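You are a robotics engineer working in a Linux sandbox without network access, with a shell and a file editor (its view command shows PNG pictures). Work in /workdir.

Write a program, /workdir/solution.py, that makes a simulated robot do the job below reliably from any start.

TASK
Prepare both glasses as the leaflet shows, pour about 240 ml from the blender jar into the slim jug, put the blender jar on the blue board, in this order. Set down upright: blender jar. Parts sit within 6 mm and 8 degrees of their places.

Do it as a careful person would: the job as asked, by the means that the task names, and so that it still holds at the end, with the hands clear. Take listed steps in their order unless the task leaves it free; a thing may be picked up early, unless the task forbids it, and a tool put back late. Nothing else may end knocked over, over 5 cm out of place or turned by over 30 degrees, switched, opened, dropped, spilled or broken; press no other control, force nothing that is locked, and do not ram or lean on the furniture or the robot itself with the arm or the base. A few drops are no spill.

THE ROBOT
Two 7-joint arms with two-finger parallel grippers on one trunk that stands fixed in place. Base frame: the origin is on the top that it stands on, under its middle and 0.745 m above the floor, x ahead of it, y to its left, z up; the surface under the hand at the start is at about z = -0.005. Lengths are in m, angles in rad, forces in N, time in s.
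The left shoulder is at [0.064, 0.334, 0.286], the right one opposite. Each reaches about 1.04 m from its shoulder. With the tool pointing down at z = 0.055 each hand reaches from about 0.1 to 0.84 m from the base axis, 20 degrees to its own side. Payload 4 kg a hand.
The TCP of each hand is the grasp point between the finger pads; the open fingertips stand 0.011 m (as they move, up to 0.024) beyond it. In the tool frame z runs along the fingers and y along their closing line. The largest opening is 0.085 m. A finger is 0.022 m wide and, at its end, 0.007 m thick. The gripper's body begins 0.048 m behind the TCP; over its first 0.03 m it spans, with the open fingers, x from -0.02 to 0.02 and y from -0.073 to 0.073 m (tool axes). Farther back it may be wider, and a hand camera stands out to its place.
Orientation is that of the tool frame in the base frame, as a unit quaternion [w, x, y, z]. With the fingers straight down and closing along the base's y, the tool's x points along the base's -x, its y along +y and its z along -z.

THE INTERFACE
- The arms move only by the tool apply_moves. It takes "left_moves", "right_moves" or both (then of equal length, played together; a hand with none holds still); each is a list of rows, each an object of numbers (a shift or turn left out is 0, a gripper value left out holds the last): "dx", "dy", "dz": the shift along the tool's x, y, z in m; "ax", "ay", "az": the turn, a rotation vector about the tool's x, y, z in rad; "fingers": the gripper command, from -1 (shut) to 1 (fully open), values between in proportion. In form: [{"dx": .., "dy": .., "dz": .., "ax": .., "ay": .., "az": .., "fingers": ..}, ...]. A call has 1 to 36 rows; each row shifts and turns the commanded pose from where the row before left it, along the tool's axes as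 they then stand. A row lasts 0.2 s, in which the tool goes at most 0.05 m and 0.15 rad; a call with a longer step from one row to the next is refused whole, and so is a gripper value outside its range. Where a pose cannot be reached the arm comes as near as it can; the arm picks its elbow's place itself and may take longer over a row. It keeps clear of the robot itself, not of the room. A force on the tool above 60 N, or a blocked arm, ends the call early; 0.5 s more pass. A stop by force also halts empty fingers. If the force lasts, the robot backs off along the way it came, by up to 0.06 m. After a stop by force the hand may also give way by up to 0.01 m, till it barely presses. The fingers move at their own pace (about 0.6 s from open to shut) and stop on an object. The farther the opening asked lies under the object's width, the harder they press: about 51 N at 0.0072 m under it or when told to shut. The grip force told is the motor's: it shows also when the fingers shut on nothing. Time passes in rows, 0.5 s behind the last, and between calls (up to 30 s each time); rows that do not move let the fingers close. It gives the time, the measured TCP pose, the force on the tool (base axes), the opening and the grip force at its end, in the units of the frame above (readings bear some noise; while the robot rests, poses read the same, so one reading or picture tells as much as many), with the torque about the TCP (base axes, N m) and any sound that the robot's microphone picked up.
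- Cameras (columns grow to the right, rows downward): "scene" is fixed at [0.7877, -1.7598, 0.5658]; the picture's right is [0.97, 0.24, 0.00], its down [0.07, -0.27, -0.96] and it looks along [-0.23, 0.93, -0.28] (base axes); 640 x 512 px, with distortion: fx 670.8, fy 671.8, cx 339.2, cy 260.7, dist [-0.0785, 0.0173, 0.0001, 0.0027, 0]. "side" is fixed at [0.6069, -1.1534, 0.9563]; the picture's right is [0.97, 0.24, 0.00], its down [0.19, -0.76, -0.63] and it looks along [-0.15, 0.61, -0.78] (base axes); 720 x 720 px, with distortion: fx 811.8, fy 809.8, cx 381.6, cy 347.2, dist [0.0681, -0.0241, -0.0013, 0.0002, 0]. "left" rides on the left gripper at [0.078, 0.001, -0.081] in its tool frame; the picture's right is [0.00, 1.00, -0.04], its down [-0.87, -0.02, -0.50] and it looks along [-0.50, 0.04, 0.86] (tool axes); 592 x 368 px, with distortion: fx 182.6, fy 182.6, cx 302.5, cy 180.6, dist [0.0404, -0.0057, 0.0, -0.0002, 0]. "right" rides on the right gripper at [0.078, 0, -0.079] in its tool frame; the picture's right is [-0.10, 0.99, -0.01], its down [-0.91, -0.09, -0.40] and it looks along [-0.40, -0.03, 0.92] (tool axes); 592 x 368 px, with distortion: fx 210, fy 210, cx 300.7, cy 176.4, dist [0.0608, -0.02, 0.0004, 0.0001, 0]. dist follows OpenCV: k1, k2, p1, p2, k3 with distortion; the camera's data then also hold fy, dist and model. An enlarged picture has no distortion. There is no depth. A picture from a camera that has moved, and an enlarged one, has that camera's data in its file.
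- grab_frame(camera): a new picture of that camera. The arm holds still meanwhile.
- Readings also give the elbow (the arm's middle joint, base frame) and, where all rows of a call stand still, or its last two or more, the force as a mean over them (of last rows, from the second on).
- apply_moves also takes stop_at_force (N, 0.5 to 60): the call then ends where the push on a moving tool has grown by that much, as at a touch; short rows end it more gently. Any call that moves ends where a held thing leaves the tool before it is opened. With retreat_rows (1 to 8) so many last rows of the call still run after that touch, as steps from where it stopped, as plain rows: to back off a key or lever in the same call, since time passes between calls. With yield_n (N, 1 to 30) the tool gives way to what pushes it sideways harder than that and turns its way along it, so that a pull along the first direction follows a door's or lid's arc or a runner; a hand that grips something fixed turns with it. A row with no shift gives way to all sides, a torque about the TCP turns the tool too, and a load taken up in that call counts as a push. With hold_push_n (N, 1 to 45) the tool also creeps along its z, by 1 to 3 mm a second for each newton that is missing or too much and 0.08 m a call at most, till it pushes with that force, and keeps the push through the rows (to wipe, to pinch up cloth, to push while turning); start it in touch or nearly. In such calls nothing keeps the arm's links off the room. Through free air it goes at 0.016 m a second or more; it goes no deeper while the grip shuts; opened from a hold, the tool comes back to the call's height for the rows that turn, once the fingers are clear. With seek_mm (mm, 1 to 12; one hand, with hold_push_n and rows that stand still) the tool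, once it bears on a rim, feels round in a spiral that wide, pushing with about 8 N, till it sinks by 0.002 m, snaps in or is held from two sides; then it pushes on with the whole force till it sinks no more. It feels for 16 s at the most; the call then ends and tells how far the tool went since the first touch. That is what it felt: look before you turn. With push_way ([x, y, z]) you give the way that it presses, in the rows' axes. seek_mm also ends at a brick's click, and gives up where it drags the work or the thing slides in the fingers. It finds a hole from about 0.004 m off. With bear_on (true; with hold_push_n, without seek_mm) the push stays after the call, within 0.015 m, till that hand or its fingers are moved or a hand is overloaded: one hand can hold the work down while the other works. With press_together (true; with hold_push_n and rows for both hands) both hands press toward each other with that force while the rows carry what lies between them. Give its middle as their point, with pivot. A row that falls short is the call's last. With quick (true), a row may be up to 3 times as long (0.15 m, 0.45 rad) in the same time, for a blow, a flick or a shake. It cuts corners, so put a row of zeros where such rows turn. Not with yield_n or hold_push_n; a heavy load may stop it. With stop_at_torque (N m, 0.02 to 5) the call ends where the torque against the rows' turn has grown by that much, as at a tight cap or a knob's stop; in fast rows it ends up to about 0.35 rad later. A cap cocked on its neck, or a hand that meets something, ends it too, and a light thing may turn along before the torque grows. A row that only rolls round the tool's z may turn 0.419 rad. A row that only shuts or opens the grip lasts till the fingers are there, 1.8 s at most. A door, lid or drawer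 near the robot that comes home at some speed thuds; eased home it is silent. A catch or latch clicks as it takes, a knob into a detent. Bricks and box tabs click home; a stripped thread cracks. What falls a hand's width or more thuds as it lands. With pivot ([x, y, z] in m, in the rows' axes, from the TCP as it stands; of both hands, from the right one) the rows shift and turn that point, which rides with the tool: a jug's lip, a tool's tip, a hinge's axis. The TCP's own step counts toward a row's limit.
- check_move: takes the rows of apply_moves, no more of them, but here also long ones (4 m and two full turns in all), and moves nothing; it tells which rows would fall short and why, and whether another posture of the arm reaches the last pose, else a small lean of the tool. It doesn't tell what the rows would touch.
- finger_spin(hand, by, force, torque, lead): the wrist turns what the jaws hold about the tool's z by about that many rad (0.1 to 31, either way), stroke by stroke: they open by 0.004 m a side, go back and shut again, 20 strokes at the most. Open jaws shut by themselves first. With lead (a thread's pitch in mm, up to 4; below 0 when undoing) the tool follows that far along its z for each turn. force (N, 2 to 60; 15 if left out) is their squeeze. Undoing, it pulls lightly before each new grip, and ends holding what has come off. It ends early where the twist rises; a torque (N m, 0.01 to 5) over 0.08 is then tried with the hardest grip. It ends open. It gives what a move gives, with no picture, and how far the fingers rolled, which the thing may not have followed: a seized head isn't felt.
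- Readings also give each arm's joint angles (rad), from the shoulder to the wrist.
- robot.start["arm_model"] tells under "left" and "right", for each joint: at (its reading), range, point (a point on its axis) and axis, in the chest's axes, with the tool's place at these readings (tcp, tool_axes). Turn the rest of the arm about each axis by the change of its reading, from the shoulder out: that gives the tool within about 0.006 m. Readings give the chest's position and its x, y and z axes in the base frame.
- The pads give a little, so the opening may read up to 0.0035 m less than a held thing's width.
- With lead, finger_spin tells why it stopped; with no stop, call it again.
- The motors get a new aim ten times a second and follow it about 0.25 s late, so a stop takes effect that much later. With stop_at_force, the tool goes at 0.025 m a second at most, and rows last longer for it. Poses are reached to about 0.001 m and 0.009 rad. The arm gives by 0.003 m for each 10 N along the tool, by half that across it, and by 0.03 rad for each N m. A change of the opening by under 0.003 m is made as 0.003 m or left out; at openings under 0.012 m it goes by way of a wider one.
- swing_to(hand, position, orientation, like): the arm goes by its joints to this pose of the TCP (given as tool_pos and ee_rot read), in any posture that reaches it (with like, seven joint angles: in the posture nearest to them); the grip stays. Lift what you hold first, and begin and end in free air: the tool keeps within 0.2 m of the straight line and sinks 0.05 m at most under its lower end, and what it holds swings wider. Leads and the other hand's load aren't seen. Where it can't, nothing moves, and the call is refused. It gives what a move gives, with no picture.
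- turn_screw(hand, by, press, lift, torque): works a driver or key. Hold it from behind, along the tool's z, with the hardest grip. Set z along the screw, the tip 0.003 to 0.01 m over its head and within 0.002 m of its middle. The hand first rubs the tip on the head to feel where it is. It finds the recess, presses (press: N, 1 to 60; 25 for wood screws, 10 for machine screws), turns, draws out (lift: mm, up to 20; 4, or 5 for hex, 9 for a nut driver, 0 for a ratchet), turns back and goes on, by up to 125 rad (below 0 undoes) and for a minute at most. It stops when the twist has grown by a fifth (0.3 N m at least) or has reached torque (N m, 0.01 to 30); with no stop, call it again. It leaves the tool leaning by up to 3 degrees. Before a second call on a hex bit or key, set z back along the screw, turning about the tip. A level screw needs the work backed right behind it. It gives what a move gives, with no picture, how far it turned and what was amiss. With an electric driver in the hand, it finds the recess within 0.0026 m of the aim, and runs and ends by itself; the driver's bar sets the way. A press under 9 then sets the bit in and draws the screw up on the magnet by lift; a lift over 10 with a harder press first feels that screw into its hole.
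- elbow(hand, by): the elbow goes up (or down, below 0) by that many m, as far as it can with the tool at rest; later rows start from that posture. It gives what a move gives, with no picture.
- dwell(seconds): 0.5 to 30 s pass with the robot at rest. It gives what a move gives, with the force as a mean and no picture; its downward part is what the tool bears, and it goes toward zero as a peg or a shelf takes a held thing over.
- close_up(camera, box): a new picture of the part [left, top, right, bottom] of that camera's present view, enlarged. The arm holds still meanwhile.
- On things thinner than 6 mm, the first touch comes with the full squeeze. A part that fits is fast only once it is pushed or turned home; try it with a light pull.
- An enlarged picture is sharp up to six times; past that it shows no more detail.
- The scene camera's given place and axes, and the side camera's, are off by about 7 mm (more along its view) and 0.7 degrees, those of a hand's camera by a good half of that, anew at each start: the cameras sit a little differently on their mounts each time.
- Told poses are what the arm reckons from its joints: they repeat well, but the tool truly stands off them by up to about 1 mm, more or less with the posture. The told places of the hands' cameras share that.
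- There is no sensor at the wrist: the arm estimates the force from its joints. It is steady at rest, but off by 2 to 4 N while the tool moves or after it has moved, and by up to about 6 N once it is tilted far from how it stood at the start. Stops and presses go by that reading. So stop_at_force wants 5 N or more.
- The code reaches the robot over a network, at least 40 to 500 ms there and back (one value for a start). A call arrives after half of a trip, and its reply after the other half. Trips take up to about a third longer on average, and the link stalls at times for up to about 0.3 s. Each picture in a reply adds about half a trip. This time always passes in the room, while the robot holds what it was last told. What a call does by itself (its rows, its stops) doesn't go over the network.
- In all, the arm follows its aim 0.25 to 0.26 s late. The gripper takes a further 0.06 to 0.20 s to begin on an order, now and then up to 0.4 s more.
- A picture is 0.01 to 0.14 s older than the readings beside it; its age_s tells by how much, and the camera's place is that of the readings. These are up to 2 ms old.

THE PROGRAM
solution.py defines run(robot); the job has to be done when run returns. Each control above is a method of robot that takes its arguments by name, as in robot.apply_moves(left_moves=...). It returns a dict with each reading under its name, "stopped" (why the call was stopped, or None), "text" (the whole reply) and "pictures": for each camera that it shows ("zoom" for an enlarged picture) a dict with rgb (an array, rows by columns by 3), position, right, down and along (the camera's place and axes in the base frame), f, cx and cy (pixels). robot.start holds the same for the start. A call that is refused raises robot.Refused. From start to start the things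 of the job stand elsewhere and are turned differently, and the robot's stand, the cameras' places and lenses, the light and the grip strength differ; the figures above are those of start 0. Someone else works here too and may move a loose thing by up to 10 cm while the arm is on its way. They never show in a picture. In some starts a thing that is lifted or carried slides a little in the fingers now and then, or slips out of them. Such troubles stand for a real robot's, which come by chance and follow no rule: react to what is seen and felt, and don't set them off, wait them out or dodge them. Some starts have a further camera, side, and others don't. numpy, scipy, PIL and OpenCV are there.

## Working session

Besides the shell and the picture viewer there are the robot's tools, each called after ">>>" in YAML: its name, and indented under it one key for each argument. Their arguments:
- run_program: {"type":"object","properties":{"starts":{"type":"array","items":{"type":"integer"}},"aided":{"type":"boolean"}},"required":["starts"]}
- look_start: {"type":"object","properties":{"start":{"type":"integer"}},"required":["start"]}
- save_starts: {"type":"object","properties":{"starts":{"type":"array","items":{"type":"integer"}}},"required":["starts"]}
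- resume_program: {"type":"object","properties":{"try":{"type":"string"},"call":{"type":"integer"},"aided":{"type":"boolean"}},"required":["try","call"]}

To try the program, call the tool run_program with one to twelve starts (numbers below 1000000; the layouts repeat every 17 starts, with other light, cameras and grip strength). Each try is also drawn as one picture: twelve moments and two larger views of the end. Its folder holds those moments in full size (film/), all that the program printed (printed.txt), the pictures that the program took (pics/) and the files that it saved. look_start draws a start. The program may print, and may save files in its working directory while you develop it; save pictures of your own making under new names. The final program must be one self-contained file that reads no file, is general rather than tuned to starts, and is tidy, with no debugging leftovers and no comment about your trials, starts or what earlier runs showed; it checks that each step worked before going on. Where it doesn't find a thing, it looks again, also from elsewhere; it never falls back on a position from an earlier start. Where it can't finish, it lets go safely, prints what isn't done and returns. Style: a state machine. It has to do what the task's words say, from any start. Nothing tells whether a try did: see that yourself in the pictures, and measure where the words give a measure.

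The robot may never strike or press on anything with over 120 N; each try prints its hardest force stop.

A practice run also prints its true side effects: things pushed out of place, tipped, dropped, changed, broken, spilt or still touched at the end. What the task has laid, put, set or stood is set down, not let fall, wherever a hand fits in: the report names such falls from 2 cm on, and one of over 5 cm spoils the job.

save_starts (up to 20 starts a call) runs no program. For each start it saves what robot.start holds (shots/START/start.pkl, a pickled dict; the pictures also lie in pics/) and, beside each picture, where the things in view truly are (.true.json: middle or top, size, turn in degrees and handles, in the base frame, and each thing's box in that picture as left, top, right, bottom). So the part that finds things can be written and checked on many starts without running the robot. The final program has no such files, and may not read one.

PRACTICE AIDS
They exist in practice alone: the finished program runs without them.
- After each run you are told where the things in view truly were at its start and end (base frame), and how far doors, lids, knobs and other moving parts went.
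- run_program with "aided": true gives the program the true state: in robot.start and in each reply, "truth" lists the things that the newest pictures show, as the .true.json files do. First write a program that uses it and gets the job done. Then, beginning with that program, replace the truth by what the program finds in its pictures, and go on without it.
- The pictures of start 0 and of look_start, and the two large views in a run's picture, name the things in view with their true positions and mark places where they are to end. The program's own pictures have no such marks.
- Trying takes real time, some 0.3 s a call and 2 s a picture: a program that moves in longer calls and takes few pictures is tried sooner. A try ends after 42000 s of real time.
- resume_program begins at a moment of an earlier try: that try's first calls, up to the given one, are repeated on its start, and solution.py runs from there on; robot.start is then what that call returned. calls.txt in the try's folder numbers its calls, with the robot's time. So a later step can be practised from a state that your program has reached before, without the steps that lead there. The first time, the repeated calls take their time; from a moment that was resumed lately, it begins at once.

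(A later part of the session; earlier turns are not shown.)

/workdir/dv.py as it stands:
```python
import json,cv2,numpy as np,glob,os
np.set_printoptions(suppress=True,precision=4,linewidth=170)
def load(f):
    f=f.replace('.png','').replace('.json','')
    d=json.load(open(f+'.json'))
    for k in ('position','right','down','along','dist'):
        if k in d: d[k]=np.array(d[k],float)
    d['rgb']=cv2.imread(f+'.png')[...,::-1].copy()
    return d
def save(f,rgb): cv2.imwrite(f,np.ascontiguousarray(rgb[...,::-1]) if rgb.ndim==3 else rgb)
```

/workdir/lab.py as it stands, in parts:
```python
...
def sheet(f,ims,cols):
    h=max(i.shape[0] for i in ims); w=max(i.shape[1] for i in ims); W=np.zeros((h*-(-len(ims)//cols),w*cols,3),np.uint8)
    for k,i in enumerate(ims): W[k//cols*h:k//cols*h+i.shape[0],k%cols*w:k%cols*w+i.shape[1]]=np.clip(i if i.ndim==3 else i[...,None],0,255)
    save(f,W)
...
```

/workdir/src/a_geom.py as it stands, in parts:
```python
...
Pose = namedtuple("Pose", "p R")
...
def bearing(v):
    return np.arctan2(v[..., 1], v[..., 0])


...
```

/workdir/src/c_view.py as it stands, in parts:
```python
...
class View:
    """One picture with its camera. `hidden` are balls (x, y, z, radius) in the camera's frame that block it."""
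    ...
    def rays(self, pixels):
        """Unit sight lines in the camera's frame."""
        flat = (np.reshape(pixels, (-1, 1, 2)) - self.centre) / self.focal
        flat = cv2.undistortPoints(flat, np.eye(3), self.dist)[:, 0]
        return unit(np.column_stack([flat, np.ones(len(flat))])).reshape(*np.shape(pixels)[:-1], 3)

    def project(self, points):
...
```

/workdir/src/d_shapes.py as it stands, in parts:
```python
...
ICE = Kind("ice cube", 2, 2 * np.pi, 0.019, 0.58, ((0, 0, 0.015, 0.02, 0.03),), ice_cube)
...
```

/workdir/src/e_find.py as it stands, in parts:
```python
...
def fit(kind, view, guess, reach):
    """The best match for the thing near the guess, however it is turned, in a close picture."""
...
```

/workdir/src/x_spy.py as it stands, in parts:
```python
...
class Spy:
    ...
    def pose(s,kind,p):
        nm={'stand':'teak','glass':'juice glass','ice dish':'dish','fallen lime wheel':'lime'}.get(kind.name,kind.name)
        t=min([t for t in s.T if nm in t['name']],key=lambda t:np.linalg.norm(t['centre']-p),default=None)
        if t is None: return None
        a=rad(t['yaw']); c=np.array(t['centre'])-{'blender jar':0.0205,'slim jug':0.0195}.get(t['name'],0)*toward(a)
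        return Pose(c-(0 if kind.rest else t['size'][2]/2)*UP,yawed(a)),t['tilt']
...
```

>>> run_program:
  starts: [300,301,302,303,304,305,306,307,308,309]

```text
start 300: the program ran to its end; ended at 602 s after 253 calls; force stops 0; side effects: none; picture: runs/048_start300/film.png
truly, at the start (base frame, m): teak glass stand middle [0.491, -0.535, 0.02], turned -48.0 degrees; steel glass saucer middle [0.324, -0.579, 0.021], turned -15.0 degrees; juice glass middle [0.402, -0.359, 0.051], turned -160.0 degrees; big ice cube middle [0.402, -0.668, 0.031], turned 18.0 degrees; lime wheel middle [0.259, -0.342, 0.049], turned -135.0 degrees; steel glass saucer middle [0.234, -0.445, 0.021], turned 14.0 degrees; juice glass middle [0.57, -0.726, 0.051], turned -75.0 degrees; big ice cube middle [0.453, -0.693, 0.031], turned 46.0 degrees; lime wheel middle [0.304, -0.298, 0.049], turned -135.0 degrees; blender jar middle [0.708, -0.606, 0.068], turned -71.0 degrees; slim jug middle [0.619, -0.488, 0.08], turned 119.0 degrees; blue board middle [0.475, -0.537, 0.006], turned -45.0 degrees
truly, at the end (base frame, m): teak glass stand middle [0.491, -0.535, 0.02], turned -48.0 degrees; steel glass saucer middle [0.533, -0.582, 0.033], turned -17.0 degrees; juice glass middle [0.45, -0.486, 0.067], turned 168.0 degrees; big ice cube middle [0.45, -0.487, 0.047], turned -44.0 degrees; lime wheel middle [0.444, -0.452, 0.102], turned 102.0 degrees; steel glass saucer middle [0.45, -0.489, 0.033], turned -95.0 degrees; juice glass middle [0.533, -0.581, 0.067], turned -47.0 degrees; big ice cube middle [0.533, -0.58, 0.047], turned -49.0 degrees; lime wheel middle [0.566, -0.591, 0.102], turned 162.0 degrees; blender jar middle [0.656, -0.636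, 0.068], turned -140.0 degrees; slim jug middle [0.619, -0.488, 0.08], turned 119.0 degrees; blue board middle [0.475, -0.537, 0.006], turned -45.0 degrees; oval ice dish middle [0.429, -0.681, 0.018], turned -26.0 degrees; small steel cup middle [0.282, -0.32, 0.033], turned -45.0 degrees; juice leaflet middle [0.685, -0.261, 0.132], turned -33.0 degrees
truly, parts that move: yellow sweet box right front ear turns from 90 (shut) to 0 (open) degrees: -0 at the start, -0 to -0 on the way, -0 at the end; yellow sweet box inner wall turns from 90 (shut) to 0 (open) degrees: 0 at the start, 0 to 0 on the way, 0 at the end
Done; the jug holds about 238 ml.

start 301: the program ran to its end; ended at 2231 s after 919 calls; force stops 0; side effects: none; picture: runs/048_start301/film.png
truly, at the start (base frame, m): teak glass stand middle [0.466, -0.559, 0.017], turned -54.0 degrees; steel glass saucer middle [0.329, -0.613, 0.018], turned -71.0 degrees; juice glass middle [0.387, -0.371, 0.048], turned -174.0 degrees; big ice cube middle [0.382, -0.752, 0.028], turned 15.0 degrees; lime wheel middle [0.25, -0.375, 0.043], turned -139.0 degrees; steel glass saucer middle [0.216, -0.498, 0.018], turned 100.0 degrees; juice glass middle [0.557, -0.77, 0.048], turned 60.0 degrees; big ice cube middle [0.408, -0.683, 0.028], turned -49.0 degrees; lime wheel middle [0.294, -0.337, 0.043], turned -139.0 degrees; blender jar middle [0.67, -0.688, 0.065], turned -109.0 degrees; slim jug middle [0.599, -0.531, 0.077], turned 179.0 degrees; blue board middle [0.45, -0.586, 0.003], turned -49.0 degrees; basket middle [0.438, 0.057, 0.012], turned 131.0 degrees; small steel cup middle [0.272, -0.356, 0.028], turned -49.0 degrees
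truly, at the end (base frame, m): teak glass stand middle [0.466, -0.559, 0.017], turned -54.0 degrees; steel glass saucer middle [0.503, -0.61, 0.03], turned -58.0 degrees; juice glass middle [0.429, -0.51, 0.064], turned 167.0 degrees; big ice cube middle [0.382, -0.752, 0.028], turned 15.0 degrees; lime wheel middle [0.25, -0.375, 0.043], turned -139.0 degrees; steel glass saucer middle [0.429, -0.51, 0.03], turned 65.0 degrees; juice glass middle [0.504, -0.611, 0.064], turned 102.0 degrees; big ice cube middle [0.428, -0.511, 0.044], turned -53.0 degrees; lime wheel middle [0.294, -0.337, 0.043], turned -139.0 degrees; blender jar middle [0.67, -0.688, 0.065], turned -109.0 degrees; slim jug middle [0.599, -0.531, 0.077], turned 179.0 degrees; blue board middle [0.45, -0.586, 0.003], turned -49.0 degrees; oval ice dish middle [0.392, -0.717, 0.015], turned 73.0 degrees; small steel cup middle [0.272, -0.356, 0.028], turned -49.0 degrees; juice leaflet middle [0.675, -0.334, 0.129], turned -40.0 degrees; coffee filter leaflet middle [0.251, 0.403, 0.129], turned -49.0 degrees
truly, parts that move: yellow sweet box right front ear turns from 90 (shut) to 0 (open) degrees: -0 at the start, -0 to -0 on the way, -0 at the end; yellow sweet box inner wall turns from 90 (shut) to 0 (open) degrees: 0 at the start, 0 to 0 on the way, 0 at the end
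place: stopped in row 5 (right hand): the held thing left the tool; the commanded pose is now the measured one
fetch: no ice cube is found
fetch: no ice cube is found
fetch: no ice cube is found
fetch: no ice cube is found
fetch: no ice cube is found
fetch: no ice cube is found
fetch: no ice cube is found
fetch: no ice cube is found
fetch: no ice cube is found
fetch: no ice cube is found
Not done: the right ice cube is not in its place; the left lime wheel is not in its place; the right lime wheel is not in its place; the left ice cube is not in its place; the jug is seen to hold 0 ml instead of 240; the blender jar is not seen to stand on the board

start 302: the program ran to its end; ended at 667 s after 265 calls; force stops 0; side effects: none; picture: runs/048_start302/film.png
truly, at the start (base frame, m): teak glass stand middle [0.44, -0.56, 0.015], turned -61.0 degrees; steel glass saucer middle [0.286, -0.611, 0.016], turned -9.0 degrees; juice glass middle [0.38, -0.378, 0.047], turned 97.0 degrees; big ice cube middle [0.392, -0.736, 0.026], turned 23.0 degrees; lime wheel middle [0.231, -0.367, 0.042], turned -143.0 degrees; steel glass saucer middle [0.188, -0.472, 0.016], turned 40.0 degrees; juice glass middle [0.482, -0.778, 0.047], turned 178.0 degrees; big ice cube middle [0.323, -0.757, 0.026], turned 56.0 degrees; lime wheel middle [0.281, -0.33, 0.042], turned -143.0 degrees; blender jar middle [0.641, -0.684, 0.064], turned -21.0 degrees; slim jug middle [0.566, -0.558, 0.075], turned -63.0 degrees; blue board middle [0.418, -0.589, 0.001], turned -53.0 degrees; small steel cup middle [0.256, -0.348, 0.027], turned -53.0 degrees
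truly, at the end (base frame, m): teak glass stand middle [0.44, -0.56, 0.015], turned -61.0 degrees; steel glass saucer middle [0.471, -0.615, 0.028], turned -33.0 degrees; juice glass middle [0.409, -0.507, 0.063], turned 149.0 degrees; big ice cube middle [0.472, -0.616, 0.042], turned -62.0 degrees; lime wheel middle [0.411, -0.472, 0.097], turned 89.0 degrees; steel glass saucer middle [0.41, -0.507, 0.028], turned 3.0 degrees; juice glass middle [0.472, -0.614, 0.063], turned -145.0 degrees; big ice cube middle [0.409, -0.506, 0.042], turned -61.0 degrees; lime wheel middle [0.501, -0.633, 0.097], turned 149.0 degrees; blender jar middle [0.41, -0.352, 0.064], turned 100.0 degrees; slim jug middle [0.566, -0.558, 0.075], turned -63.0 degrees; blue board middle [0.418, -0.589, 0.001], turned -53.0 degrees; oval ice dish middle [0.357, -0.75, 0.013], turned -167.0 degrees; small steel cup middle [0.256, -0.348, 0.027], turned -53.0 degrees; juice leaflet middle [0.681, -0.375, 0.128], turned -51.0 degrees
truly, parts that move: yellow sweet box right front ear turns from 90 (shut) to 0 (open) degrees: -0 at the start, -0 to -0 on the way, -0 at the end
Done; the jug holds about 245 ml.

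start 303: the program ran to its end; ended at 810 s after 319 calls; force stops 0; side effects: none; picture: runs/048_start303/film.png
truly, at the start (base frame, m): teak glass stand middle [0.441, -0.569, 0.017], turned -57.0 degrees; steel glass saucer middle [0.298, -0.586, 0.018], turned -122.0 degrees; juice glass middle [0.382, -0.35, 0.048], turned 58.0 degrees; big ice cube middle [0.38, -0.732, 0.028], turned -107.0 degrees; lime wheel middle [0.231, -0.349, 0.044], turned -141.0 degrees; steel glass saucer middle [0.217, -0.464, 0.018], turned 75.0 degrees; juice glass middle [0.531, -0.746, 0.048], turned 65.0 degrees; big ice cube middle [0.341, -0.694, 0.028], turned 166.0 degrees; lime wheel middle [0.28, -0.309, 0.044], turned -141.0 degrees; blender jar middle [0.666, -0.669, 0.066], turned -132.0 degrees; slim jug middle [0.559, -0.518, 0.077], turned -96.0 degrees; blue board middle [0.427, -0.564, 0.003], turned -51.0 degrees; basket middle [0.434, 0.079, 0.012], turned 129.0 degrees; napkin middle [0.271, -0.055, 0.012], its own corners [[0.284, -0.108, -0.002], [0.195, -0.06, 0.02], [0.214, -0.062, 0.011], [0.364, -0.064, -0.002]], 29% lying open; juice leaflet middle [0.625, -0.312, 0.13], turned -48.0 degrees
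truly, at the end (base frame, m): teak glass stand middle [0.442, -0.569, 0.017], turned -57.0 degrees; steel glass saucer middle [0.477, -0.62, 0.03], turned -98.0 degrees; juice glass middle [0.409, -0.515, 0.064], turned 24.0 degrees; big ice cube middle [0.476, -0.622, 0.044], turned -56.0 degrees; lime wheel middle [0.407, -0.481, 0.099], turned 93.0 degrees; steel glass saucer middle [0.407, -0.516, 0.03], turned -6.0 degrees; juice glass middle [0.476, -0.621, 0.064], turned 59.0 degrees; big ice cube middle [0.408, -0.516, 0.044], turned -58.0 degrees; lime wheel middle [0.507, -0.638, 0.099], turned 153.0 degrees; blender jar middle [0.406, -0.363, 0.066], turned 100.0 degrees; slim jug middle [0.559, -0.518, 0.077], turned -96.0 degrees; blue board middle [0.427, -0.564, 0.003], turned -51.0 degrees; oval ice dish middle [0.364, -0.708, 0.015], turned 149.0 degrees; small steel cup middle [0.256, -0.329, 0.029], turned -51.0 degrees; juice leaflet middle [0.625, -0.312, 0.13], turned -48.0 degrees; napkin middle [0.271, -0.055, 0.012], its own corners [[0.284, -0.108, -0.002], [0.195, -0.06, 0.02], [0.214, -0.062, 0.011], [0.364, -0.064, -0.002]], 29% lying open
truly, parts that move: yellow sweet box right front ear turns from 90 (shut) to 0 (open) degrees: -0 at the start, -0 to -0 on the way, -0 at the end; yellow sweet box inner wall turns from 90 (shut) to 0 (open) degrees: 0 at the start, 0 to 0 on the way, 0 at the end
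fetch: the saucer is not where it was
Done; the jug holds about 242 ml.

start 304: the program ran to its end; ended at 729 s after 304 calls; force stops 0; side effects: none; picture: runs/048_start304/film.png
truly, at the start (base frame, m): teak glass stand middle [0.499, -0.56, 0.01], turned -44.0 degrees; steel glass saucer middle [0.359, -0.611, 0.011], turned 178.0 degrees; juice glass middle [0.439, -0.374, 0.041], turned 61.0 degrees; big ice cube middle [0.471, -0.744, 0.021], turned -142.0 degrees; lime wheel middle [0.283, -0.373, 0.038], turned -135.0 degrees; steel glass saucer middle [0.244, -0.484, 0.011], turned -127.0 degrees; juice glass middle [0.595, -0.735, 0.041], turned -144.0 degrees; big ice cube middle [0.418, -0.698, 0.021], turned -54.0 degrees; lime wheel middle [0.323, -0.334, 0.038], turned -135.0 degrees; blender jar middle [0.731, -0.633, 0.059], turned 41.0 degrees; slim jug middle [0.638, -0.518, 0.07], turned 137.0 degrees; blue board middle [0.496, -0.57, -0.004], turned -45.0 degrees; small steel cup middle [0.303, -0.353, 0.022], turned -45.0 degrees; basket middle [0.44, 0.068, 0.005], turned 136.0 degrees; napkin middle [0.293, -0.084, 0.005], its own corners [[0.312, -0.135, -0.009], [0.219, -0.097, 0.013], [0.237, -0.097, 0.004], [0.387, -0.081, -0.009]], 29% lying open; juice leaflet middle [0.663, -0.28, 0.123], turned -48.0 degrees
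truly, at the end (base frame, m): teak glass stand middle [0.5, -0.561, 0.01], turned -44.0 degrees; steel glass saucer middle [0.545, -0.604, 0.023], turned -166.0 degrees; juice glass middle [0.455, -0.52, 0.057], turned 46.0 degrees; big ice cube middle [0.541, -0.603, 0.037], turned -44.0 degrees; lime wheel middle [0.446, -0.486, 0.092], turned 106.0 degrees; steel glass saucer middle [0.455, -0.518, 0.023], turned -140.0 degrees; juice glass middle [0.544, -0.604, 0.057], turned -122.0 degrees; big ice cube middle [0.455, -0.52, 0.037], turned -44.0 degrees; lime wheel middle [0.578, -0.612, 0.092], turned -14.0 degrees; blender jar middle [0.672, -0.674, 0.059], turned -140.0 degrees; slim jug middle [0.638, -0.518, 0.07], turned 137.0 degrees; blue board middle [0.496, -0.57, -0.004], turned -45.0 degrees; oval ice dish middle [0.449, -0.717, 0.008], turned 140.0 degrees; small steel cup middle [0.303, -0.353, 0.022], turned -45.0 degrees; juice leaflet middle [0.663, -0.28, 0.123], turned -48.0 degrees; coffee filter leaflet middle [0.224, 0.398, 0.123], turned -44.0 degrees
truly, parts that move: yellow sweet box right front ear turns from 90 (shut) to 0 (open) degrees: -0 at the start, -0 to -0 on the way, -0 at the end; yellow sweet box inner wall turns from 90 (shut) to 0 (open) degrees: 0 at the start, 0 to 0 on the way, 0 at the end
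place: stopped in row 4 (right hand): the held thing left the tool; the commanded pose is now the measured one
Done; the jug holds about 242 ml.

start 305: the program ran to its end; ended at 746 s after 304 calls; force stops 0; side effects: none; picture: runs/048_start305/film.png
truly, at the start (base frame, m): teak glass stand middle [0.479, -0.588, 0.018], turned -46.0 degrees; steel glass saucer middle [0.317, -0.626, 0.019], turned -61.0 degrees; juice glass middle [0.397, -0.388, 0.049], turned 89.0 degrees; big ice cube middle [0.384, -0.744, 0.029], turned -103.0 degrees; lime wheel middle [0.251, -0.405, 0.044], turned -136.0 degrees; steel glass saucer middle [0.214, -0.534, 0.019], turned -78.0 degrees; juice glass middle [0.579, -0.806, 0.049], turned 140.0 degrees; big ice cube middle [0.437, -0.753, 0.029], turned -28.0 degrees; lime wheel middle [0.294, -0.363, 0.044], turned -136.0 degrees; blender jar middle [0.692, -0.683, 0.066], turned -109.0 degrees; slim jug middle [0.61, -0.545, 0.078], turned -176.0 degrees; blue board middle [0.464, -0.602, 0.004], turned -46.0 degrees; basket middle [0.438, 0.036, 0.013], turned 133.0 degrees; small steel cup middle [0.273, -0.384, 0.029], turned -46.0 degrees; napkin middle [0.285, -0.11, 0.013], its own corners [[0.302, -0.162, -0.002], [0.21, -0.119, 0.021], [0.228, -0.12, 0.012], [0.378, -0.111, -0.002]], 29% lying open
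truly, at the end (base frame, m): teak glass stand middle [0.479, -0.588, 0.018], turned -46.0 degrees; steel glass saucer middle [0.522, -0.634, 0.031], turned -77.0 degrees; juice glass middle [0.437, -0.544, 0.065], turned 59.0 degrees; big ice cube middle [0.439, -0.544, 0.045], turned -46.0 degrees; lime wheel middle [0.429, -0.51, 0.1], turned 104.0 degrees; steel glass saucer middle [0.436, -0.544, 0.031], turned -93.0 degrees; juice glass middle [0.525, -0.634, 0.065], turned -145.0 degrees; big ice cube middle [0.526, -0.635, 0.045], turned -47.0 degrees; lime wheel middle [0.559, -0.643, 0.1], turned -16.0 degrees; blender jar middle [0.64, -0.707, 0.066], turned -140.0 degrees; slim jug middle [0.61, -0.545, 0.078], turned -176.0 degrees; blue board middle [0.464, -0.602, 0.004], turned -46.0 degrees; oval ice dish middle [0.414, -0.742, 0.016], turned -13.0 degrees; small steel cup middle [0.273, -0.384, 0.029], turned -46.0 degrees; juice leaflet middle [0.689, -0.38, 0.13], turned -47.0 degrees; coffee filter leaflet middle [0.236, 0.374, 0.13], turned -47.0 degrees
truly, parts that move: yellow sweet box right front ear turns from 90 (shut) to 0 (open) degrees: -0 at the start, -0 to -0 on the way, -0 at the end; yellow sweet box inner wall turns from 90 (shut) to 0 (open) degrees: 0 at the start, 0 to 0 on the way, 0 at the end
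take_jar: the blender jar is not where it was
Done; the jug holds about 243 ml.

start 306: the program ran to its end; ended at 622 s after 258 calls; force stops 0; side effects: none; picture: runs/048_start306/film.png
truly, at the start (base frame, m): teak glass stand middle [0.495, -0.567, 0.015], turned -46.0 degrees; steel glass saucer middle [0.329, -0.613, 0.016], turned 149.0 degrees; juice glass middle [0.403, -0.371, 0.046], turned -48.0 degrees; big ice cube middle [0.431, -0.733, 0.026], turned 97.0 degrees; lime wheel middle [0.266, -0.385, 0.043], turned -136.0 degrees; steel glass saucer middle [0.242, -0.499, 0.016], turned 26.0 degrees; juice glass middle [0.576, -0.788, 0.046], turned -6.0 degrees; big ice cube middle [0.502, -0.741, 0.026], turned 24.0 degrees; lime wheel middle [0.312, -0.34, 0.043], turned -136.0 degrees; blender jar middle [0.702, -0.66, 0.064], turned 172.0 degrees; slim jug middle [0.622, -0.522, 0.075], turned 143.0 degrees; blue board middle [0.481, -0.581, 0.001], turned -46.0 degrees; basket middle [0.441, 0.072, 0.01], turned 134.0 degrees; napkin middle [0.29, -0.076, 0.01], its own corners [[0.307, -0.128, -0.004], [0.215, -0.087, 0.018], [0.233, -0.087, 0.009], [0.383, -0.077, -0.004]], 29% lying open; juice leaflet middle [0.642, -0.266, 0.128], turned -38.0 degrees
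truly, at the end (base frame, m): teak glass stand middle [0.495, -0.567, 0.015], turned -46.0 degrees; steel glass saucer middle [0.538, -0.611, 0.028], turned 117.0 degrees; juice glass middle [0.453, -0.523, 0.062], turned -79.0 degrees; big ice cube middle [0.452, -0.524, 0.042], turned -47.0 degrees; lime wheel middle [0.444, -0.489, 0.097], turned 104.0 degrees; steel glass saucer middle [0.453, -0.523, 0.028], turned 13.0 degrees; juice glass middle [0.536, -0.61, 0.062], turned 69.0 degrees; big ice cube middle [0.538, -0.612, 0.042], turned -46.0 degrees; lime wheel middle [0.569, -0.62, 0.097], turned -16.0 degrees; blender jar middle [0.658, -0.683, 0.064], turned -140.0 degrees; slim jug middle [0.622, -0.522, 0.075], turned 143.0 degrees; blue board middle [0.481, -0.581, 0.001], turned -46.0 degrees; oval ice dish middle [0.467, -0.735, 0.013], turned -5.0 degrees; small steel cup middle [0.289, -0.363, 0.027], turned -46.0 degrees; juice leaflet middle [0.642, -0.266, 0.128], turned -38.0 degrees; coffee filter leaflet middle [0.235, 0.408, 0.128], turned -46.0 degrees
truly, parts that move: yellow sweet box inner wall turns from 90 (shut) to 0 (open) degrees: 0 at the start, 0 to 0 on the way, 0 at the end; yellow sweet box right front ear turns from 90 (shut) to 0 (open) degrees: -0 at the start, -0 to -0 on the way, -0 at the end
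Done; the jug holds about 246 ml.

start 307: the program ran to its end; ended at 775 s after 298 calls; force stops 0; side effects: none; picture: runs/048_start307/film.png
truly, at the start (base frame, m): teak glass stand middle [0.483, -0.57, 0.01], turned -54.0 degrees; steel glass saucer middle [0.313, -0.577, 0.011], turned 139.0 degrees; juice glass middle [0.387, -0.373, 0.041], turned -11.0 degrees; big ice cube middle [0.445, -0.728, 0.021], turned 89.0 degrees; lime wheel middle [0.248, -0.37, 0.038], turned -138.0 degrees; steel glass saucer middle [0.212, -0.485, 0.011], turned 163.0 degrees; juice glass middle [0.579, -0.767, 0.041], turned 159.0 degrees; big ice cube middle [0.389, -0.723, 0.021], turned -156.0 degrees; lime wheel middle [0.292, -0.331, 0.038], turned -138.0 degrees; blender jar middle [0.685, -0.66, 0.059], turned 82.0 degrees; slim jug middle [0.59, -0.529, 0.07], turned 148.0 degrees; blue board middle [0.452, -0.577, -0.004], turned -48.0 degrees; basket middle [0.443, 0.07, 0.005], turned 131.0 degrees; napkin middle [0.284, -0.069, 0.005], its own corners [[0.299, -0.122, -0.009], [0.209, -0.076, 0.013], [0.227, -0.078, 0.004], [0.377, -0.075, -0.009]], 29% lying open
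truly, at the end (base frame, m): teak glass stand middle [0.483, -0.57, 0.01], turned -54.0 degrees; steel glass saucer middle [0.52, -0.621, 0.023], turned 102.0 degrees; juice glass middle [0.447, -0.518, 0.057], turned -27.0 degrees; big ice cube middle [0.523, -0.624, 0.037], turned -55.0 degrees; lime wheel middle [0.443, -0.483, 0.092], turned 96.0 degrees; steel glass saucer middle [0.447, -0.521, 0.023], turned 142.0 degrees; juice glass middle [0.523, -0.621, 0.057], turned -148.0 degrees; big ice cube middle [0.446, -0.517, 0.037], turned -54.0 degrees; lime wheel middle [0.555, -0.635, 0.092], turned 156.0 degrees; blender jar middle [0.627, -0.687, 0.059], turned -140.0 degrees; slim jug middle [0.59, -0.529, 0.07], turned 148.0 degrees; blue board middle [0.453, -0.577, -0.004], turned -48.0 degrees; oval ice dish middle [0.417, -0.73, 0.008], turned -175.0 degrees; small steel cup middle [0.27, -0.35, 0.022], turned -48.0 degrees; juice leaflet middle [0.691, -0.344, 0.123], turned -47.0 degrees; coffee filter leaflet middle [0.254, 0.416, 0.123], turned -49.0 degrees
truly, parts that move: yellow sweet box right front ear turns from 90 (shut) to 0 (open) degrees: -0 at the start, -0 to -0 on the way, -0 at the end; yellow sweet box inner wall turns from 90 (shut) to 0 (open) degrees: 0 at the start, 0 to 0 on the way, 0 at the end
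Done; the jug holds about 238 ml.

start 308: the program ran to its end; ended at 556 s after 245 calls; force stops 0; side effects: none; picture: runs/048_start308/film.png
truly, at the start (base frame, m): teak glass stand middle [0.484, -0.552, 0.013], turned -54.0 degrees; steel glass saucer middle [0.332, -0.58, 0.014], turned 10.0 degrees; juice glass middle [0.374, -0.384, 0.044], turned -137.0 degrees; big ice cube middle [0.403, -0.742, 0.024], turned 143.0 degrees; lime wheel middle [0.246, -0.365, 0.038], turned -136.0 degrees; steel glass saucer middle [0.213, -0.488, 0.014], turned -117.0 degrees; juice glass middle [0.57, -0.729, 0.044], turned 63.0 degrees; big ice cube middle [0.416, -0.691, 0.024], turned -22.0 degrees; lime wheel middle [0.291, -0.322, 0.038], turned -136.0 degrees; blender jar middle [0.705, -0.637, 0.062], turned -149.0 degrees; slim jug middle [0.595, -0.493, 0.073], turned 178.0 degrees; blue board middle [0.461, -0.561, -0.001], turned -46.0 degrees; basket middle [0.431, 0.071, 0.008], turned 134.0 degrees; small steel cup middle [0.269, -0.344, 0.024], turned -46.0 degrees; napkin middle [0.28, -0.076, 0.008], its own corners [[0.297, -0.128, -0.006], [0.204, -0.086, 0.016], [0.223, -0.087, 0.007], [0.373, -0.077, -0.006]], 29% lying open
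truly, at the end (base frame, m): teak glass stand middle [0.484, -0.552, 0.013], turned -54.0 degrees; steel glass saucer middle [0.521, -0.603, 0.026], turned 17.0 degrees; juice glass middle [0.448, -0.501, 0.06], turned -161.0 degrees; big ice cube middle [0.523, -0.604, 0.04], turned -54.0 degrees; lime wheel middle [0.445, -0.466, 0.095], turned 96.0 degrees; steel glass saucer middle [0.448, -0.502, 0.026], turned -155.0 degrees; juice glass middle [0.523, -0.603, 0.06], turned 85.0 degrees; big ice cube middle [0.449, -0.503, 0.04], turned -54.0 degrees; lime wheel middle [0.555, -0.616, 0.095], turned 156.0 degrees; blender jar middle [0.641, -0.66, 0.062], turned -139.0 degrees; slim jug middle [0.595, -0.493, 0.073], turned 178.0 degrees; blue board middle [0.461, -0.561, -0.001], turned -46.0 degrees; oval ice dish middle [0.406, -0.714, 0.011], turned 86.0 degrees; small steel cup middle [0.269, -0.344, 0.024], turned -46.0 degrees; juice leaflet middle [0.685, -0.309, 0.126], turned -37.0 degrees; coffee filter leaflet middle [0.227, 0.408, 0.126], turned -46.0 degrees
truly, parts that move: yellow sweet box right front ear turns from 90 (shut) to 0 (open) degrees: -0 at the start, -0 to -0 on the way, -0 at the end; yellow sweet box inner wall turns from 90 (shut) to 0 (open) degrees: 0 at the start, 0 to 0 on the way, 0 at the end
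Done; the jug holds about 243 ml.

start 309: the program ran to its end; ended at 707 s after 297 calls; force stops 0; side effects: none; picture: runs/048_start309/film.png
truly, at the start (base frame, m): teak glass stand middle [0.468, -0.56, 0.012], turned -47.0 degrees; steel glass saucer middle [0.298, -0.598, 0.013], turned -128.0 degrees; juice glass middle [0.376, -0.407, 0.044], turned -34.0 degrees; big ice cube middle [0.381, -0.746, 0.023], turned -157.0 degrees; lime wheel middle [0.245, -0.372, 0.04], turned -137.0 degrees; steel glass saucer middle [0.231, -0.475, 0.013], turned 38.0 degrees; juice glass middle [0.559, -0.75, 0.044], turned -48.0 degrees; big ice cube middle [0.423, -0.712, 0.023], turned -170.0 degrees; lime wheel middle [0.287, -0.333, 0.04], turned -137.0 degrees; blender jar middle [0.676, -0.655, 0.061], turned -174.0 degrees; slim jug middle [0.588, -0.512, 0.072], turned -172.0 degrees; blue board middle [0.454, -0.574, -0.002], turned -47.0 degrees; basket middle [0.412, 0.068, 0.007], turned 133.0 degrees; juice leaflet middle [0.617, -0.267, 0.125], turned -43.0 degrees; napkin middle [0.26, -0.079, 0.007], its own corners [[0.277, -0.131, -0.007], [0.185, -0.089, 0.016], [0.203, -0.09, 0.006], [0.353, -0.08, -0.007]], 29% lying open
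truly, at the end (base frame, m): teak glass stand middle [0.471, -0.559, 0.012], turned -46.0 degrees; steel glass saucer middle [0.514, -0.603, 0.025], turned -141.0 degrees; juice glass middle [0.428, -0.513, 0.06], turned -33.0 degrees; big ice cube middle [0.427, -0.516, 0.039], turned -46.0 degrees; lime wheel middle [0.421, -0.479, 0.094], turned 104.0 degrees; steel glass saucer middle [0.429, -0.515, 0.025], turned 40.0 degrees; juice glass middle [0.516, -0.604, 0.06], turned -7.0 degrees; big ice cube middle [0.514, -0.605, 0.039], turned -48.0 degrees; lime wheel middle [0.549, -0.614, 0.094], turned 164.0 degrees; blender jar middle [0.647, -0.664, 0.061], turned -140.0 degrees; slim jug middle [0.588, -0.512, 0.072], turned -172.0 degrees; blue board middle [0.454, -0.574, -0.002], turned -47.0 degrees; oval ice dish middle [0.412, -0.731, 0.01], turned 19.0 degrees; small steel cup middle [0.266, -0.352, 0.024], turned -47.0 degrees; juice leaflet middle [0.617, -0.267, 0.125], turned -43.0 degrees; basket middle [0.412, 0.068, 0.007], turned 133.0 degrees
truly, parts that move: yellow sweet box right front ear turns from 90 (shut) to 0 (open) degrees: -0 at the start, -0 to -0 on the way, -0 at the end; yellow sweet box inner wall turns from 90 (shut) to 0 (open) degrees: 0 at the start, 0 to 0 on the way, 0 at the end
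place: stopped in row 5 (right hand): the held thing left the tool; the commanded pose is now the measured one
Done; the jug holds about 245 ml.
```

```bash
cd /workdir; ls runs/048_start301 | head; ls runs/048_start301/pics | wc -l; grep -l truly -r runs/048_start301 | head; cat pick.py; sed -n 1,12p runs/048_start301/calls.txt | cut -c1-200
```

```text
calls.txt
film
film.png
pics
printed.txt
solution.py
790
runs/048_start301/solution.py
import sys,glob,cv2,numpy as np
r=sys.argv[1]; F=[f for f in sorted(glob.glob('runs/'+r+'/pics/*.png'),key=lambda f:int(f.split('/')[-1].split('_')[0])) if '/000_' not in f]
K=[int(a) for a in sys.argv[3:]]; cols=int(sys.argv[2]); w=1400//cols; h=w*3//4
W=np.zeros((h*-(-len(K)//cols),w*cols,3),np.uint8)
for i,k in enumerate(K):
    im=cv2.imread(F[k]); s=min(w/im.shape[1],h/im.shape[0]); im=cv2.resize(im,None,fx=s,fy=s,interpolation=cv2.INTER_AREA)[:h,:w]
    cv2.putText(im,str(k),(4,20),0,0.7,(0,255,255),2); W[i//cols*h:i//cols*h+im.shape[0],i%cols*w:i%cols*w+im.shape[1]]=im
cv2.imwrite('tmp/pick.png',W)
1 3.1 s apply_moves
2 3.4 s grab_frame
3 3.7 s grab_frame
4 11.7 s swing_to
5 13.6 s apply_moves
6 13.8 s grab_frame
7 18.5 s apply_moves
8 18.7 s grab_frame
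9 22.1 s apply_moves
10 22.3 s grab_frame
11 26.4 s apply_moves
12 26.6 s grab_frame
```

```bash
cd /workdir && cat > ends2.py <<'EOF'
"""lines: name | stand x y z yaw | saucers x y z | glasses x y z | ices x y z yaw | limes x y z yaw   (mm)"""
import sys,numpy as np
for l in sys.stdin:
    if not l.strip(): continue
    name,st,*G=l.split('|'); *s,a=map(float,st.split()); s=np.array(s); z=lambda p:complex(*(p[:2]-s[:2]))*np.exp(-1j*np.radians(a)); o=[]
    for g,(n,r,per,h) in zip(G,(('saucer',0,0,13),('glass',0,0,47.5),('ice',0,360,27),('lime',35,180,82))):
        for p in sorted(np.array(g.split(),float).reshape(2,-1),key=lambda p:z(p).real):
            k=z(p).real>0; ang=(150,30)[int(k)] if r else 0
            d=z(p)-(-62,62)[int(k)]-r*np.exp(1j*np.radians(ang))
            o.append('%s %.1f'%(n,np.hypot(abs(d),p[2]-s[2]-h))+('/%d'%abs((p[3]-a-ang+per/2)%per-per/2) if per else ''))
    print(name,*o)
EOF
python ends2.py <<'EOF'
300|491 -535 20 -48|533 -582 33 450 -489 33|450 -486 67 533 -581 67|450 -487 47 -44 533 -580 47 -49|444 -452 102 102 566 -591 102 162
302|440 -560 15 -61|471 -615 28 410 -507 28|409 -507 63 472 -614 63|472 -616 42 -62 409 -506 42 -61|411 -472 97 89 501 -633 97 149
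303|442 -569 17 -57|477 -620 30 407 -516 30|409 -515 64 476 -621 64|476 -622 44 -56 408 -516 44 -58|407 -481 99 93 507 -638 99 153
304|500 -561 10 -44|545 -604 23 455 -518 23|455 -520 57 544 -604 57|541 -603 37 -44 455 -520 37 -44|446 -486 92 106 578 -612 92 -14
305|479 -588 18 -46|522 -634 31 436 -544 31|437 -544 65 525 -634 65|439 -544 45 -46 526 -635 45 -47|429 -510 100 104 559 -643 100 -16
306|495 -567 15 -46|538 -611 28 453 -523 28|453 -523 62 536 -610 62|452 -524 42 -47 538 -612 42 -46|444 -489 97 104 569 -620 97 -16
307|483 -570 10 -54|520 -621 23 447 -521 23|447 -518 57 523 -621 57|523 -624 37 -55 446 -517 37 -54|443 -483 92 96 555 -635 92 156
308|484 -552 13 -54|521 -603 26 448 -502 26|448 -501 60 523 -603 60|523 -604 40 -54 449 -503 40 -54|445 -466 95 96 555 -616 95 156
309|471 -559 12 -46|514 -603 25 429 -515 25|428 -513 60 516 -604 60|427 -516 39 -46 514 -605 39 -48|421 -479 94 104 549 -614 94 164
EOF
```

```text
300 saucer 0.5 saucer 1.1 glass 3.0 glass 0.7 ice 2.0/4 ice 1.2/1 lime 3.2/0 lime 0.9/0
302 saucer 1.2 saucer 1.2 glass 1.6 glass 2.0 ice 1.0/0 ice 2.6/1 lime 1.3/0 lime 1.2/0
303 saucer 1.6 saucer 1.6 glass 2.2 glass 0.6 ice 1.0/1 ice 1.0/1 lime 1.2/0 lime 1.1/0
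304 saucer 0.4 saucer 0.4 glass 2.2 glass 0.8 ice 2.1/0 ice 3.8/0 lime 1.7/0 lime 0.8/0
305 saucer 0.6 saucer 1.4 glass 1.3 glass 3.3 ice 3.1/0 ice 4.6/1 lime 1.6/0 lime 3.4/0
306 saucer 1.2 saucer 0.6 glass 1.3 glass 2.7 ice 1.6/1 ice 0.4/0 lime 0.8/0 lime 3.0/0
307 saucer 1.2 saucer 1.0 glass 2.0 glass 3.7 ice 2.9/0 ice 5.2/1 lime 2.0/0 lime 3.6/0
308 saucer 0.5 saucer 1.0 glass 1.1 glass 2.7 ice 1.9/0 ice 3.2/0 lime 1.5/0 lime 2.6/0
309 saucer 1.2 saucer 0.6 glass 1.5 glass 2.0 ice 1.9/0 ice 1.4/2 lime 2.1/0 lime 1.5/0
```

View /workdir/runs/048_start301/film.png

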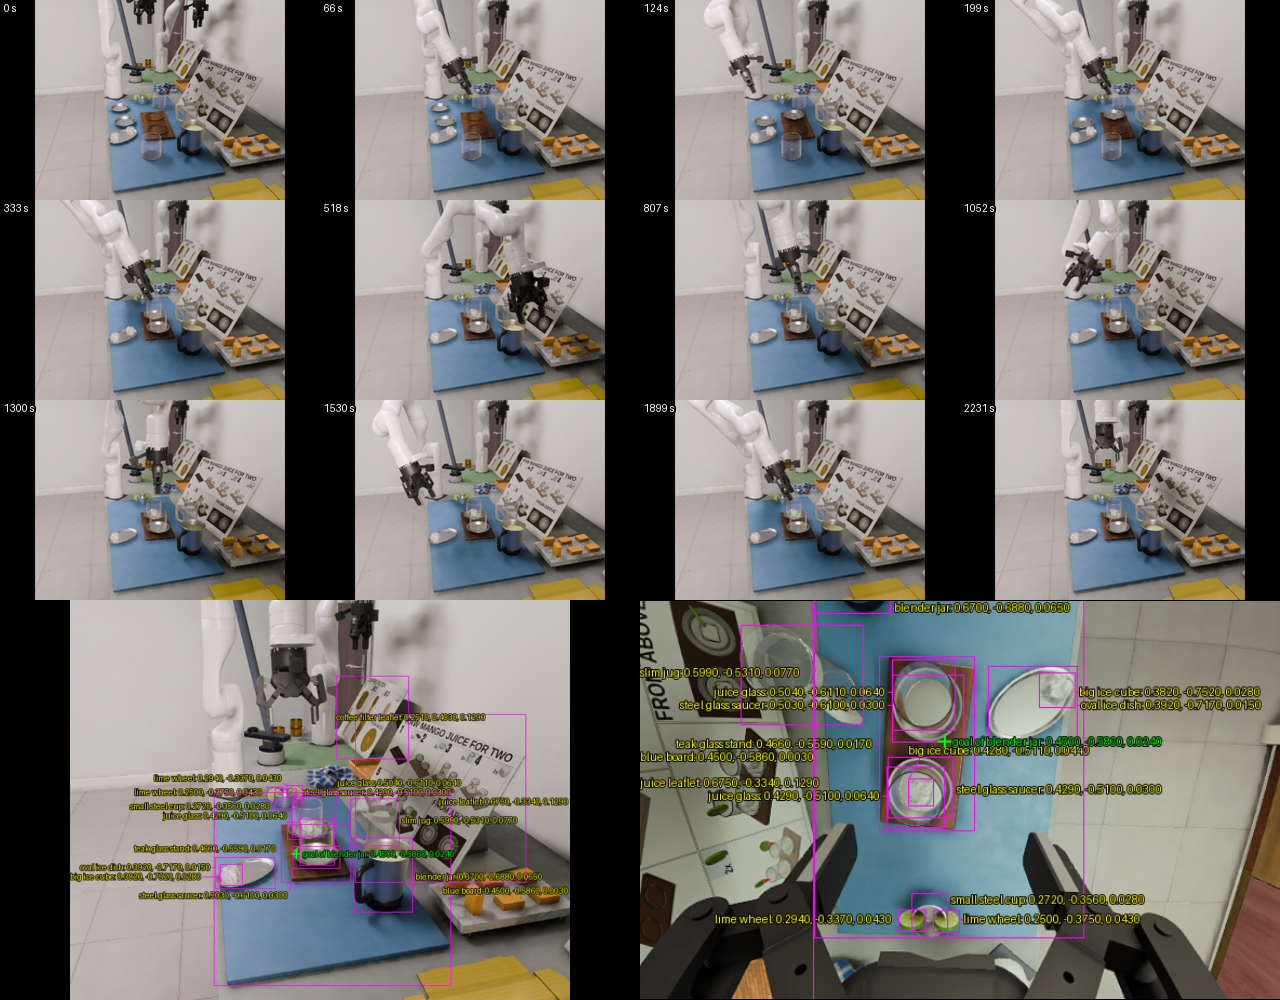

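```bash
cd /workdir && cat lab.py; ls runs/048_start301/pics | grep png | sort -n | sed -n 40,110p | tr '\n' ' '; cat runs/048_start301/pics/$(ls runs/048_start301/pics | grep json | sort -n | sed -n 60p)
```

```text
import glob,pickle,time,sys
for f in sorted(glob.glob('/workdir/src/[a-w]_*.py')): exec(compile(open(f).read(),f,'exec'))
from dv import load,save
def tool(e):
    w,x,y,z=e['rot']; return Pose(np.array(e['pos']),Rotation.from_quat([x,y,z,w]).as_matrix())
def entries(run):
    L=pickle.load(open(run+'/log.pkl','rb')); F=[f for f in sorted(glob.glob(run+'/pics/*.png')) if '/000_' not in f]
    for e,f in zip(L,F): e['file']=f
    return L[:len(F)]
def mkview(e,mount=STILL):
    d=load(e['file']); cam=chain(inverse(Pose(d['position'],np.c_[d['right'],d['down'],d['along']])),tool(e))
    b=hand_balls(e['width']); b=b[b[:,2]>-0.085]
    return View(d,mount,np.c_[b[:,:3]@cam.R.T+cam.p,b[:,3]+0.004])
def tr(e,name): return sorted([t for t in e['truth'] if name in t['name']],key=lambda t:t['centre'][0])
def board(L):
    b=tr(L[0],'blue board')[0]; return Pose(at_height(b['centre'],b['foot_top_z'][1]),yawed(rad(b['yaw'])))
RUNS=sorted(glob.glob('runs/012_*')+glob.glob('runs/018_*'))
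def mounted(run):
    import os
    f='tmp/'+run.split('/')[1]+'.mount'; L=entries(run)
    if not os.path.exists(f): pickle.dump(tuple(camera_mount([mkview(e) for e in L if e['tag']=='survey'][:6],board(L))),open(f,'wb'))
    return L,Pose(*pickle.load(open(f,'rb')))
def sheet(f,ims,cols):
    h=max(i.shape[0] for i in ims); w=max(i.shape[1] for i in ims); W=np.zeros((h*-(-len(ims)//cols),w*cols,3),np.uint8)
    for k,i in enumerate(ims): W[k//cols*h:k//cols*h+i.shape[0],k%cols*w:k%cols*w+i.shape[1]]=np.clip(i if i.ndim==3 else i[...,None],0,255)
    save(f,W)
def tpose(t,z0=None):
    a=rad(t['yaw']); c=np.array(t['centre'])-{'blender jar':0.0205,'slim jug':0.0195}.get(t['name'],0)*toward(a)
    return Pose(c if z0 is None else at_height(c,z0),yawed(a))
def target(e,v,name):
    T=tr(e,name); h,w=v.rgb.shape[:2]
    return min(T,key=lambda t:np.linalg.norm(v.project(np.array(t['centre']))-[w/2,h/2]))

KN={k.name:k for k in (STAND,SAUCER,GLASS,DISH,ICE,LIME,JAR,JUG)}
TN={'stand':'teak','glass':'juice glass','ice dish':'dish'}
def true_pose(e,kind,p):
    t=min(tr(e,TN.get(kind.name,kind.name)),key=lambda t:np.linalg.norm(t['centre']-p)); q=tpose(t)
    return shifted(q,-(0 if kind.rest else t['size'][2]/2)*UP)
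136_zoom.png 137_zoom.png 139_zoom.png 140_zoom.png 145_zoom.png 147_zoom.png 160_zoom.png 161_zoom.png 163_zoom.png 164_zoom.png 166_zoom.png 169_zoom.png 180_zoom.png 181_zoom.png 183_zoom.png 184_zoom.png 186_zoom.png 189_zoom.png 191_zoom.png 193_right.png 195_right.png 198_right.png 200_right.png 202_right.png 204_right.png 206_right.png 209_right.png 213_zoom.png 215_zoom.png 217_zoom.png 220_right.png 222_right.png 224_right.png 226_right.png 228_right.png 230_right.png 233_right.png 235_right.png 239_zoom.png 241_zoom.png 244_zoom.png 248_right.png 250_right.png 252_right.png 254_right.png 256_right.png 259_right.png 261_right.png 263_right.png 267_zoom.png 268_zoom.png 271_zoom.png 273_zoom.png 275_zoom.png 277_right.png 279_right.png 281_right.png 283_right.png 285_right.png 288_right.png 290_right.png 292_right.png 296_zoom.png 298_zoom.png 303_zoom.png 305_right.png 307_right.png 309_right.png 311_right.png 313_right.png 315_right.png {"position": [0.3417, -0.4806, 0.3487], "right": [-0.6971, 0.7165, 0.0248], "down": [0.716, 0.6942, 0.0736], "along": [0.0356, 0.0691, -0.997], "f": 230.7, "cx": 286.9, "cy": 182.2, "fy": 231.5, "dist": [0.0464, -0.0264, -0.0005, 0.0, 0], "model": "radial", "age_s": 0.033}
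```

```bash
cd /workdir && cat > t48.py <<'EOF'
from lab import *
run='runs/048_start301/pics/'
F=sorted(glob.glob(run+'*_zoom.png'),key=lambda f:int(f.split('/')[-1].split('_')[0]))
ice=np.array([0.382,-0.752,0.028]); ims=[]
for f in F:
    n=int(f.split('/')[-1].split('_')[0])
    if n<140 or n>420: continue
    v=View(load(f)); h,w=v.rgb.shape[:2]; px=v.project(ice)
    if 0.1*w<px[0]<0.9*w and 0.1*h<px[1]<0.9*h:
        m=fit(ICE,v,Pose(ice,np.eye(3)),0.008); 
        c=v.pose.p+ (r:=v.pose.R@v.rays(np.array([w/2,h/2])))*(ice[2]-v.pose.p[2])/r[2]
        m2=fit(ICE,v,Pose(c,np.eye(3)),0.02)
        print(n,v.rgb.shape,((c-ice)*1000).round(),'%.2f'%m.score,((m.pose.p-ice)*1000).round(1),np.degrees(bearing(m.pose.R[:,0])).round(),'| %.2f'%m2.score,((m2.pose.p-ice)*1000).round(1),np.degrees(bearing(m2.pose.R[:,0])).round())
        ims.append(cv2.resize(v.rgb,(400,400*h//w)))
sheet('tmp/pick.png',ims[:6],3)
EOF
python t48.py
```

```text
186 (373, 592, 3) [ 1. 10.  0.] 0.44 [-4.3 -2.1  0. ] 29.0 | 0.45 [-4.3 -2.1  0. ] 29.0
189 (373, 592, 3) [-2.  0.  0.] 0.47 [-4.3 -3.  -0. ] -150.0 | 0.47 [-4.3 -2.9  0. ] -150.0
213 (373, 592, 3) [1. 9. 0.] 0.38 [-4.2 -2.4  0. ] 29.0 | 0.32 [ -0.3 -10.4   0. ] -158.0
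217 (373, 592, 3) [ 3. -7.  0.] 0.48 [-3.8 -3.   0. ] 31.0 | 0.48 [-3.8 -3.   0. ] 31.0
239 (373, 592, 3) [1. 9. 0.] 0.44 [-3.9 -2.  -0. ] 30.0 | 0.44 [-3.9 -2.   0. ] 30.0
271 (373, 592, 3) [0. 9. 0.] 0.44 [-4.2 -2.  -0. ] 30.0 | 0.44 [-4.2 -2.   0. ] 30.0
275 (373, 592, 3) [ 3. -8.  0.] 0.48 [-3.9 -3.4 -0. ] -149.0 | 0.49 [-3.9 -3.4  0. ] -149.0
296 (373, 592, 3) [1. 9. 0.] 0.43 [-4.2 -1.9 -0. ] 29.0 | 0.43 [-4.1 -2.1  0. ] 29.0
324 (373, 592, 3) [1. 9. 0.] 0.44 [-4.1 -2.3 -0. ] -150.0 | 0.44 [-4.1 -2.1  0. ] 29.0
357 (373, 592, 3) [0. 9. 0.] 0.42 [-4.3 -2.1 -0. ] 29.0 | 0.41 [-4.4 -2.1  0. ] 29.0
361 (373, 592, 3) [ 3. -8.  0.] 0.48 [-3.9 -3.3 -0. ] -149.0 | 0.48 [-3.9 -3.3  0. ] -149.0
382 (373, 592, 3) [1. 9. 0.] 0.42 [-4.3 -2.2 -0. ] -151.0 | 0.42 [-4.3 -2.2  0. ] -151.0
407 (373, 592, 3) [1. 9. 0.] 0.42 [-4.1 -1.9 -0. ] 29.0 | 0.43 [-4.2 -1.9 -0. ] 29.0
411 (373, 592, 3) [-2.  0.  0.] 0.43 [-4.1 -2.9  0. ] 30.0 | 0.43 [-4.1 -2.9  0. ] 31.0
```

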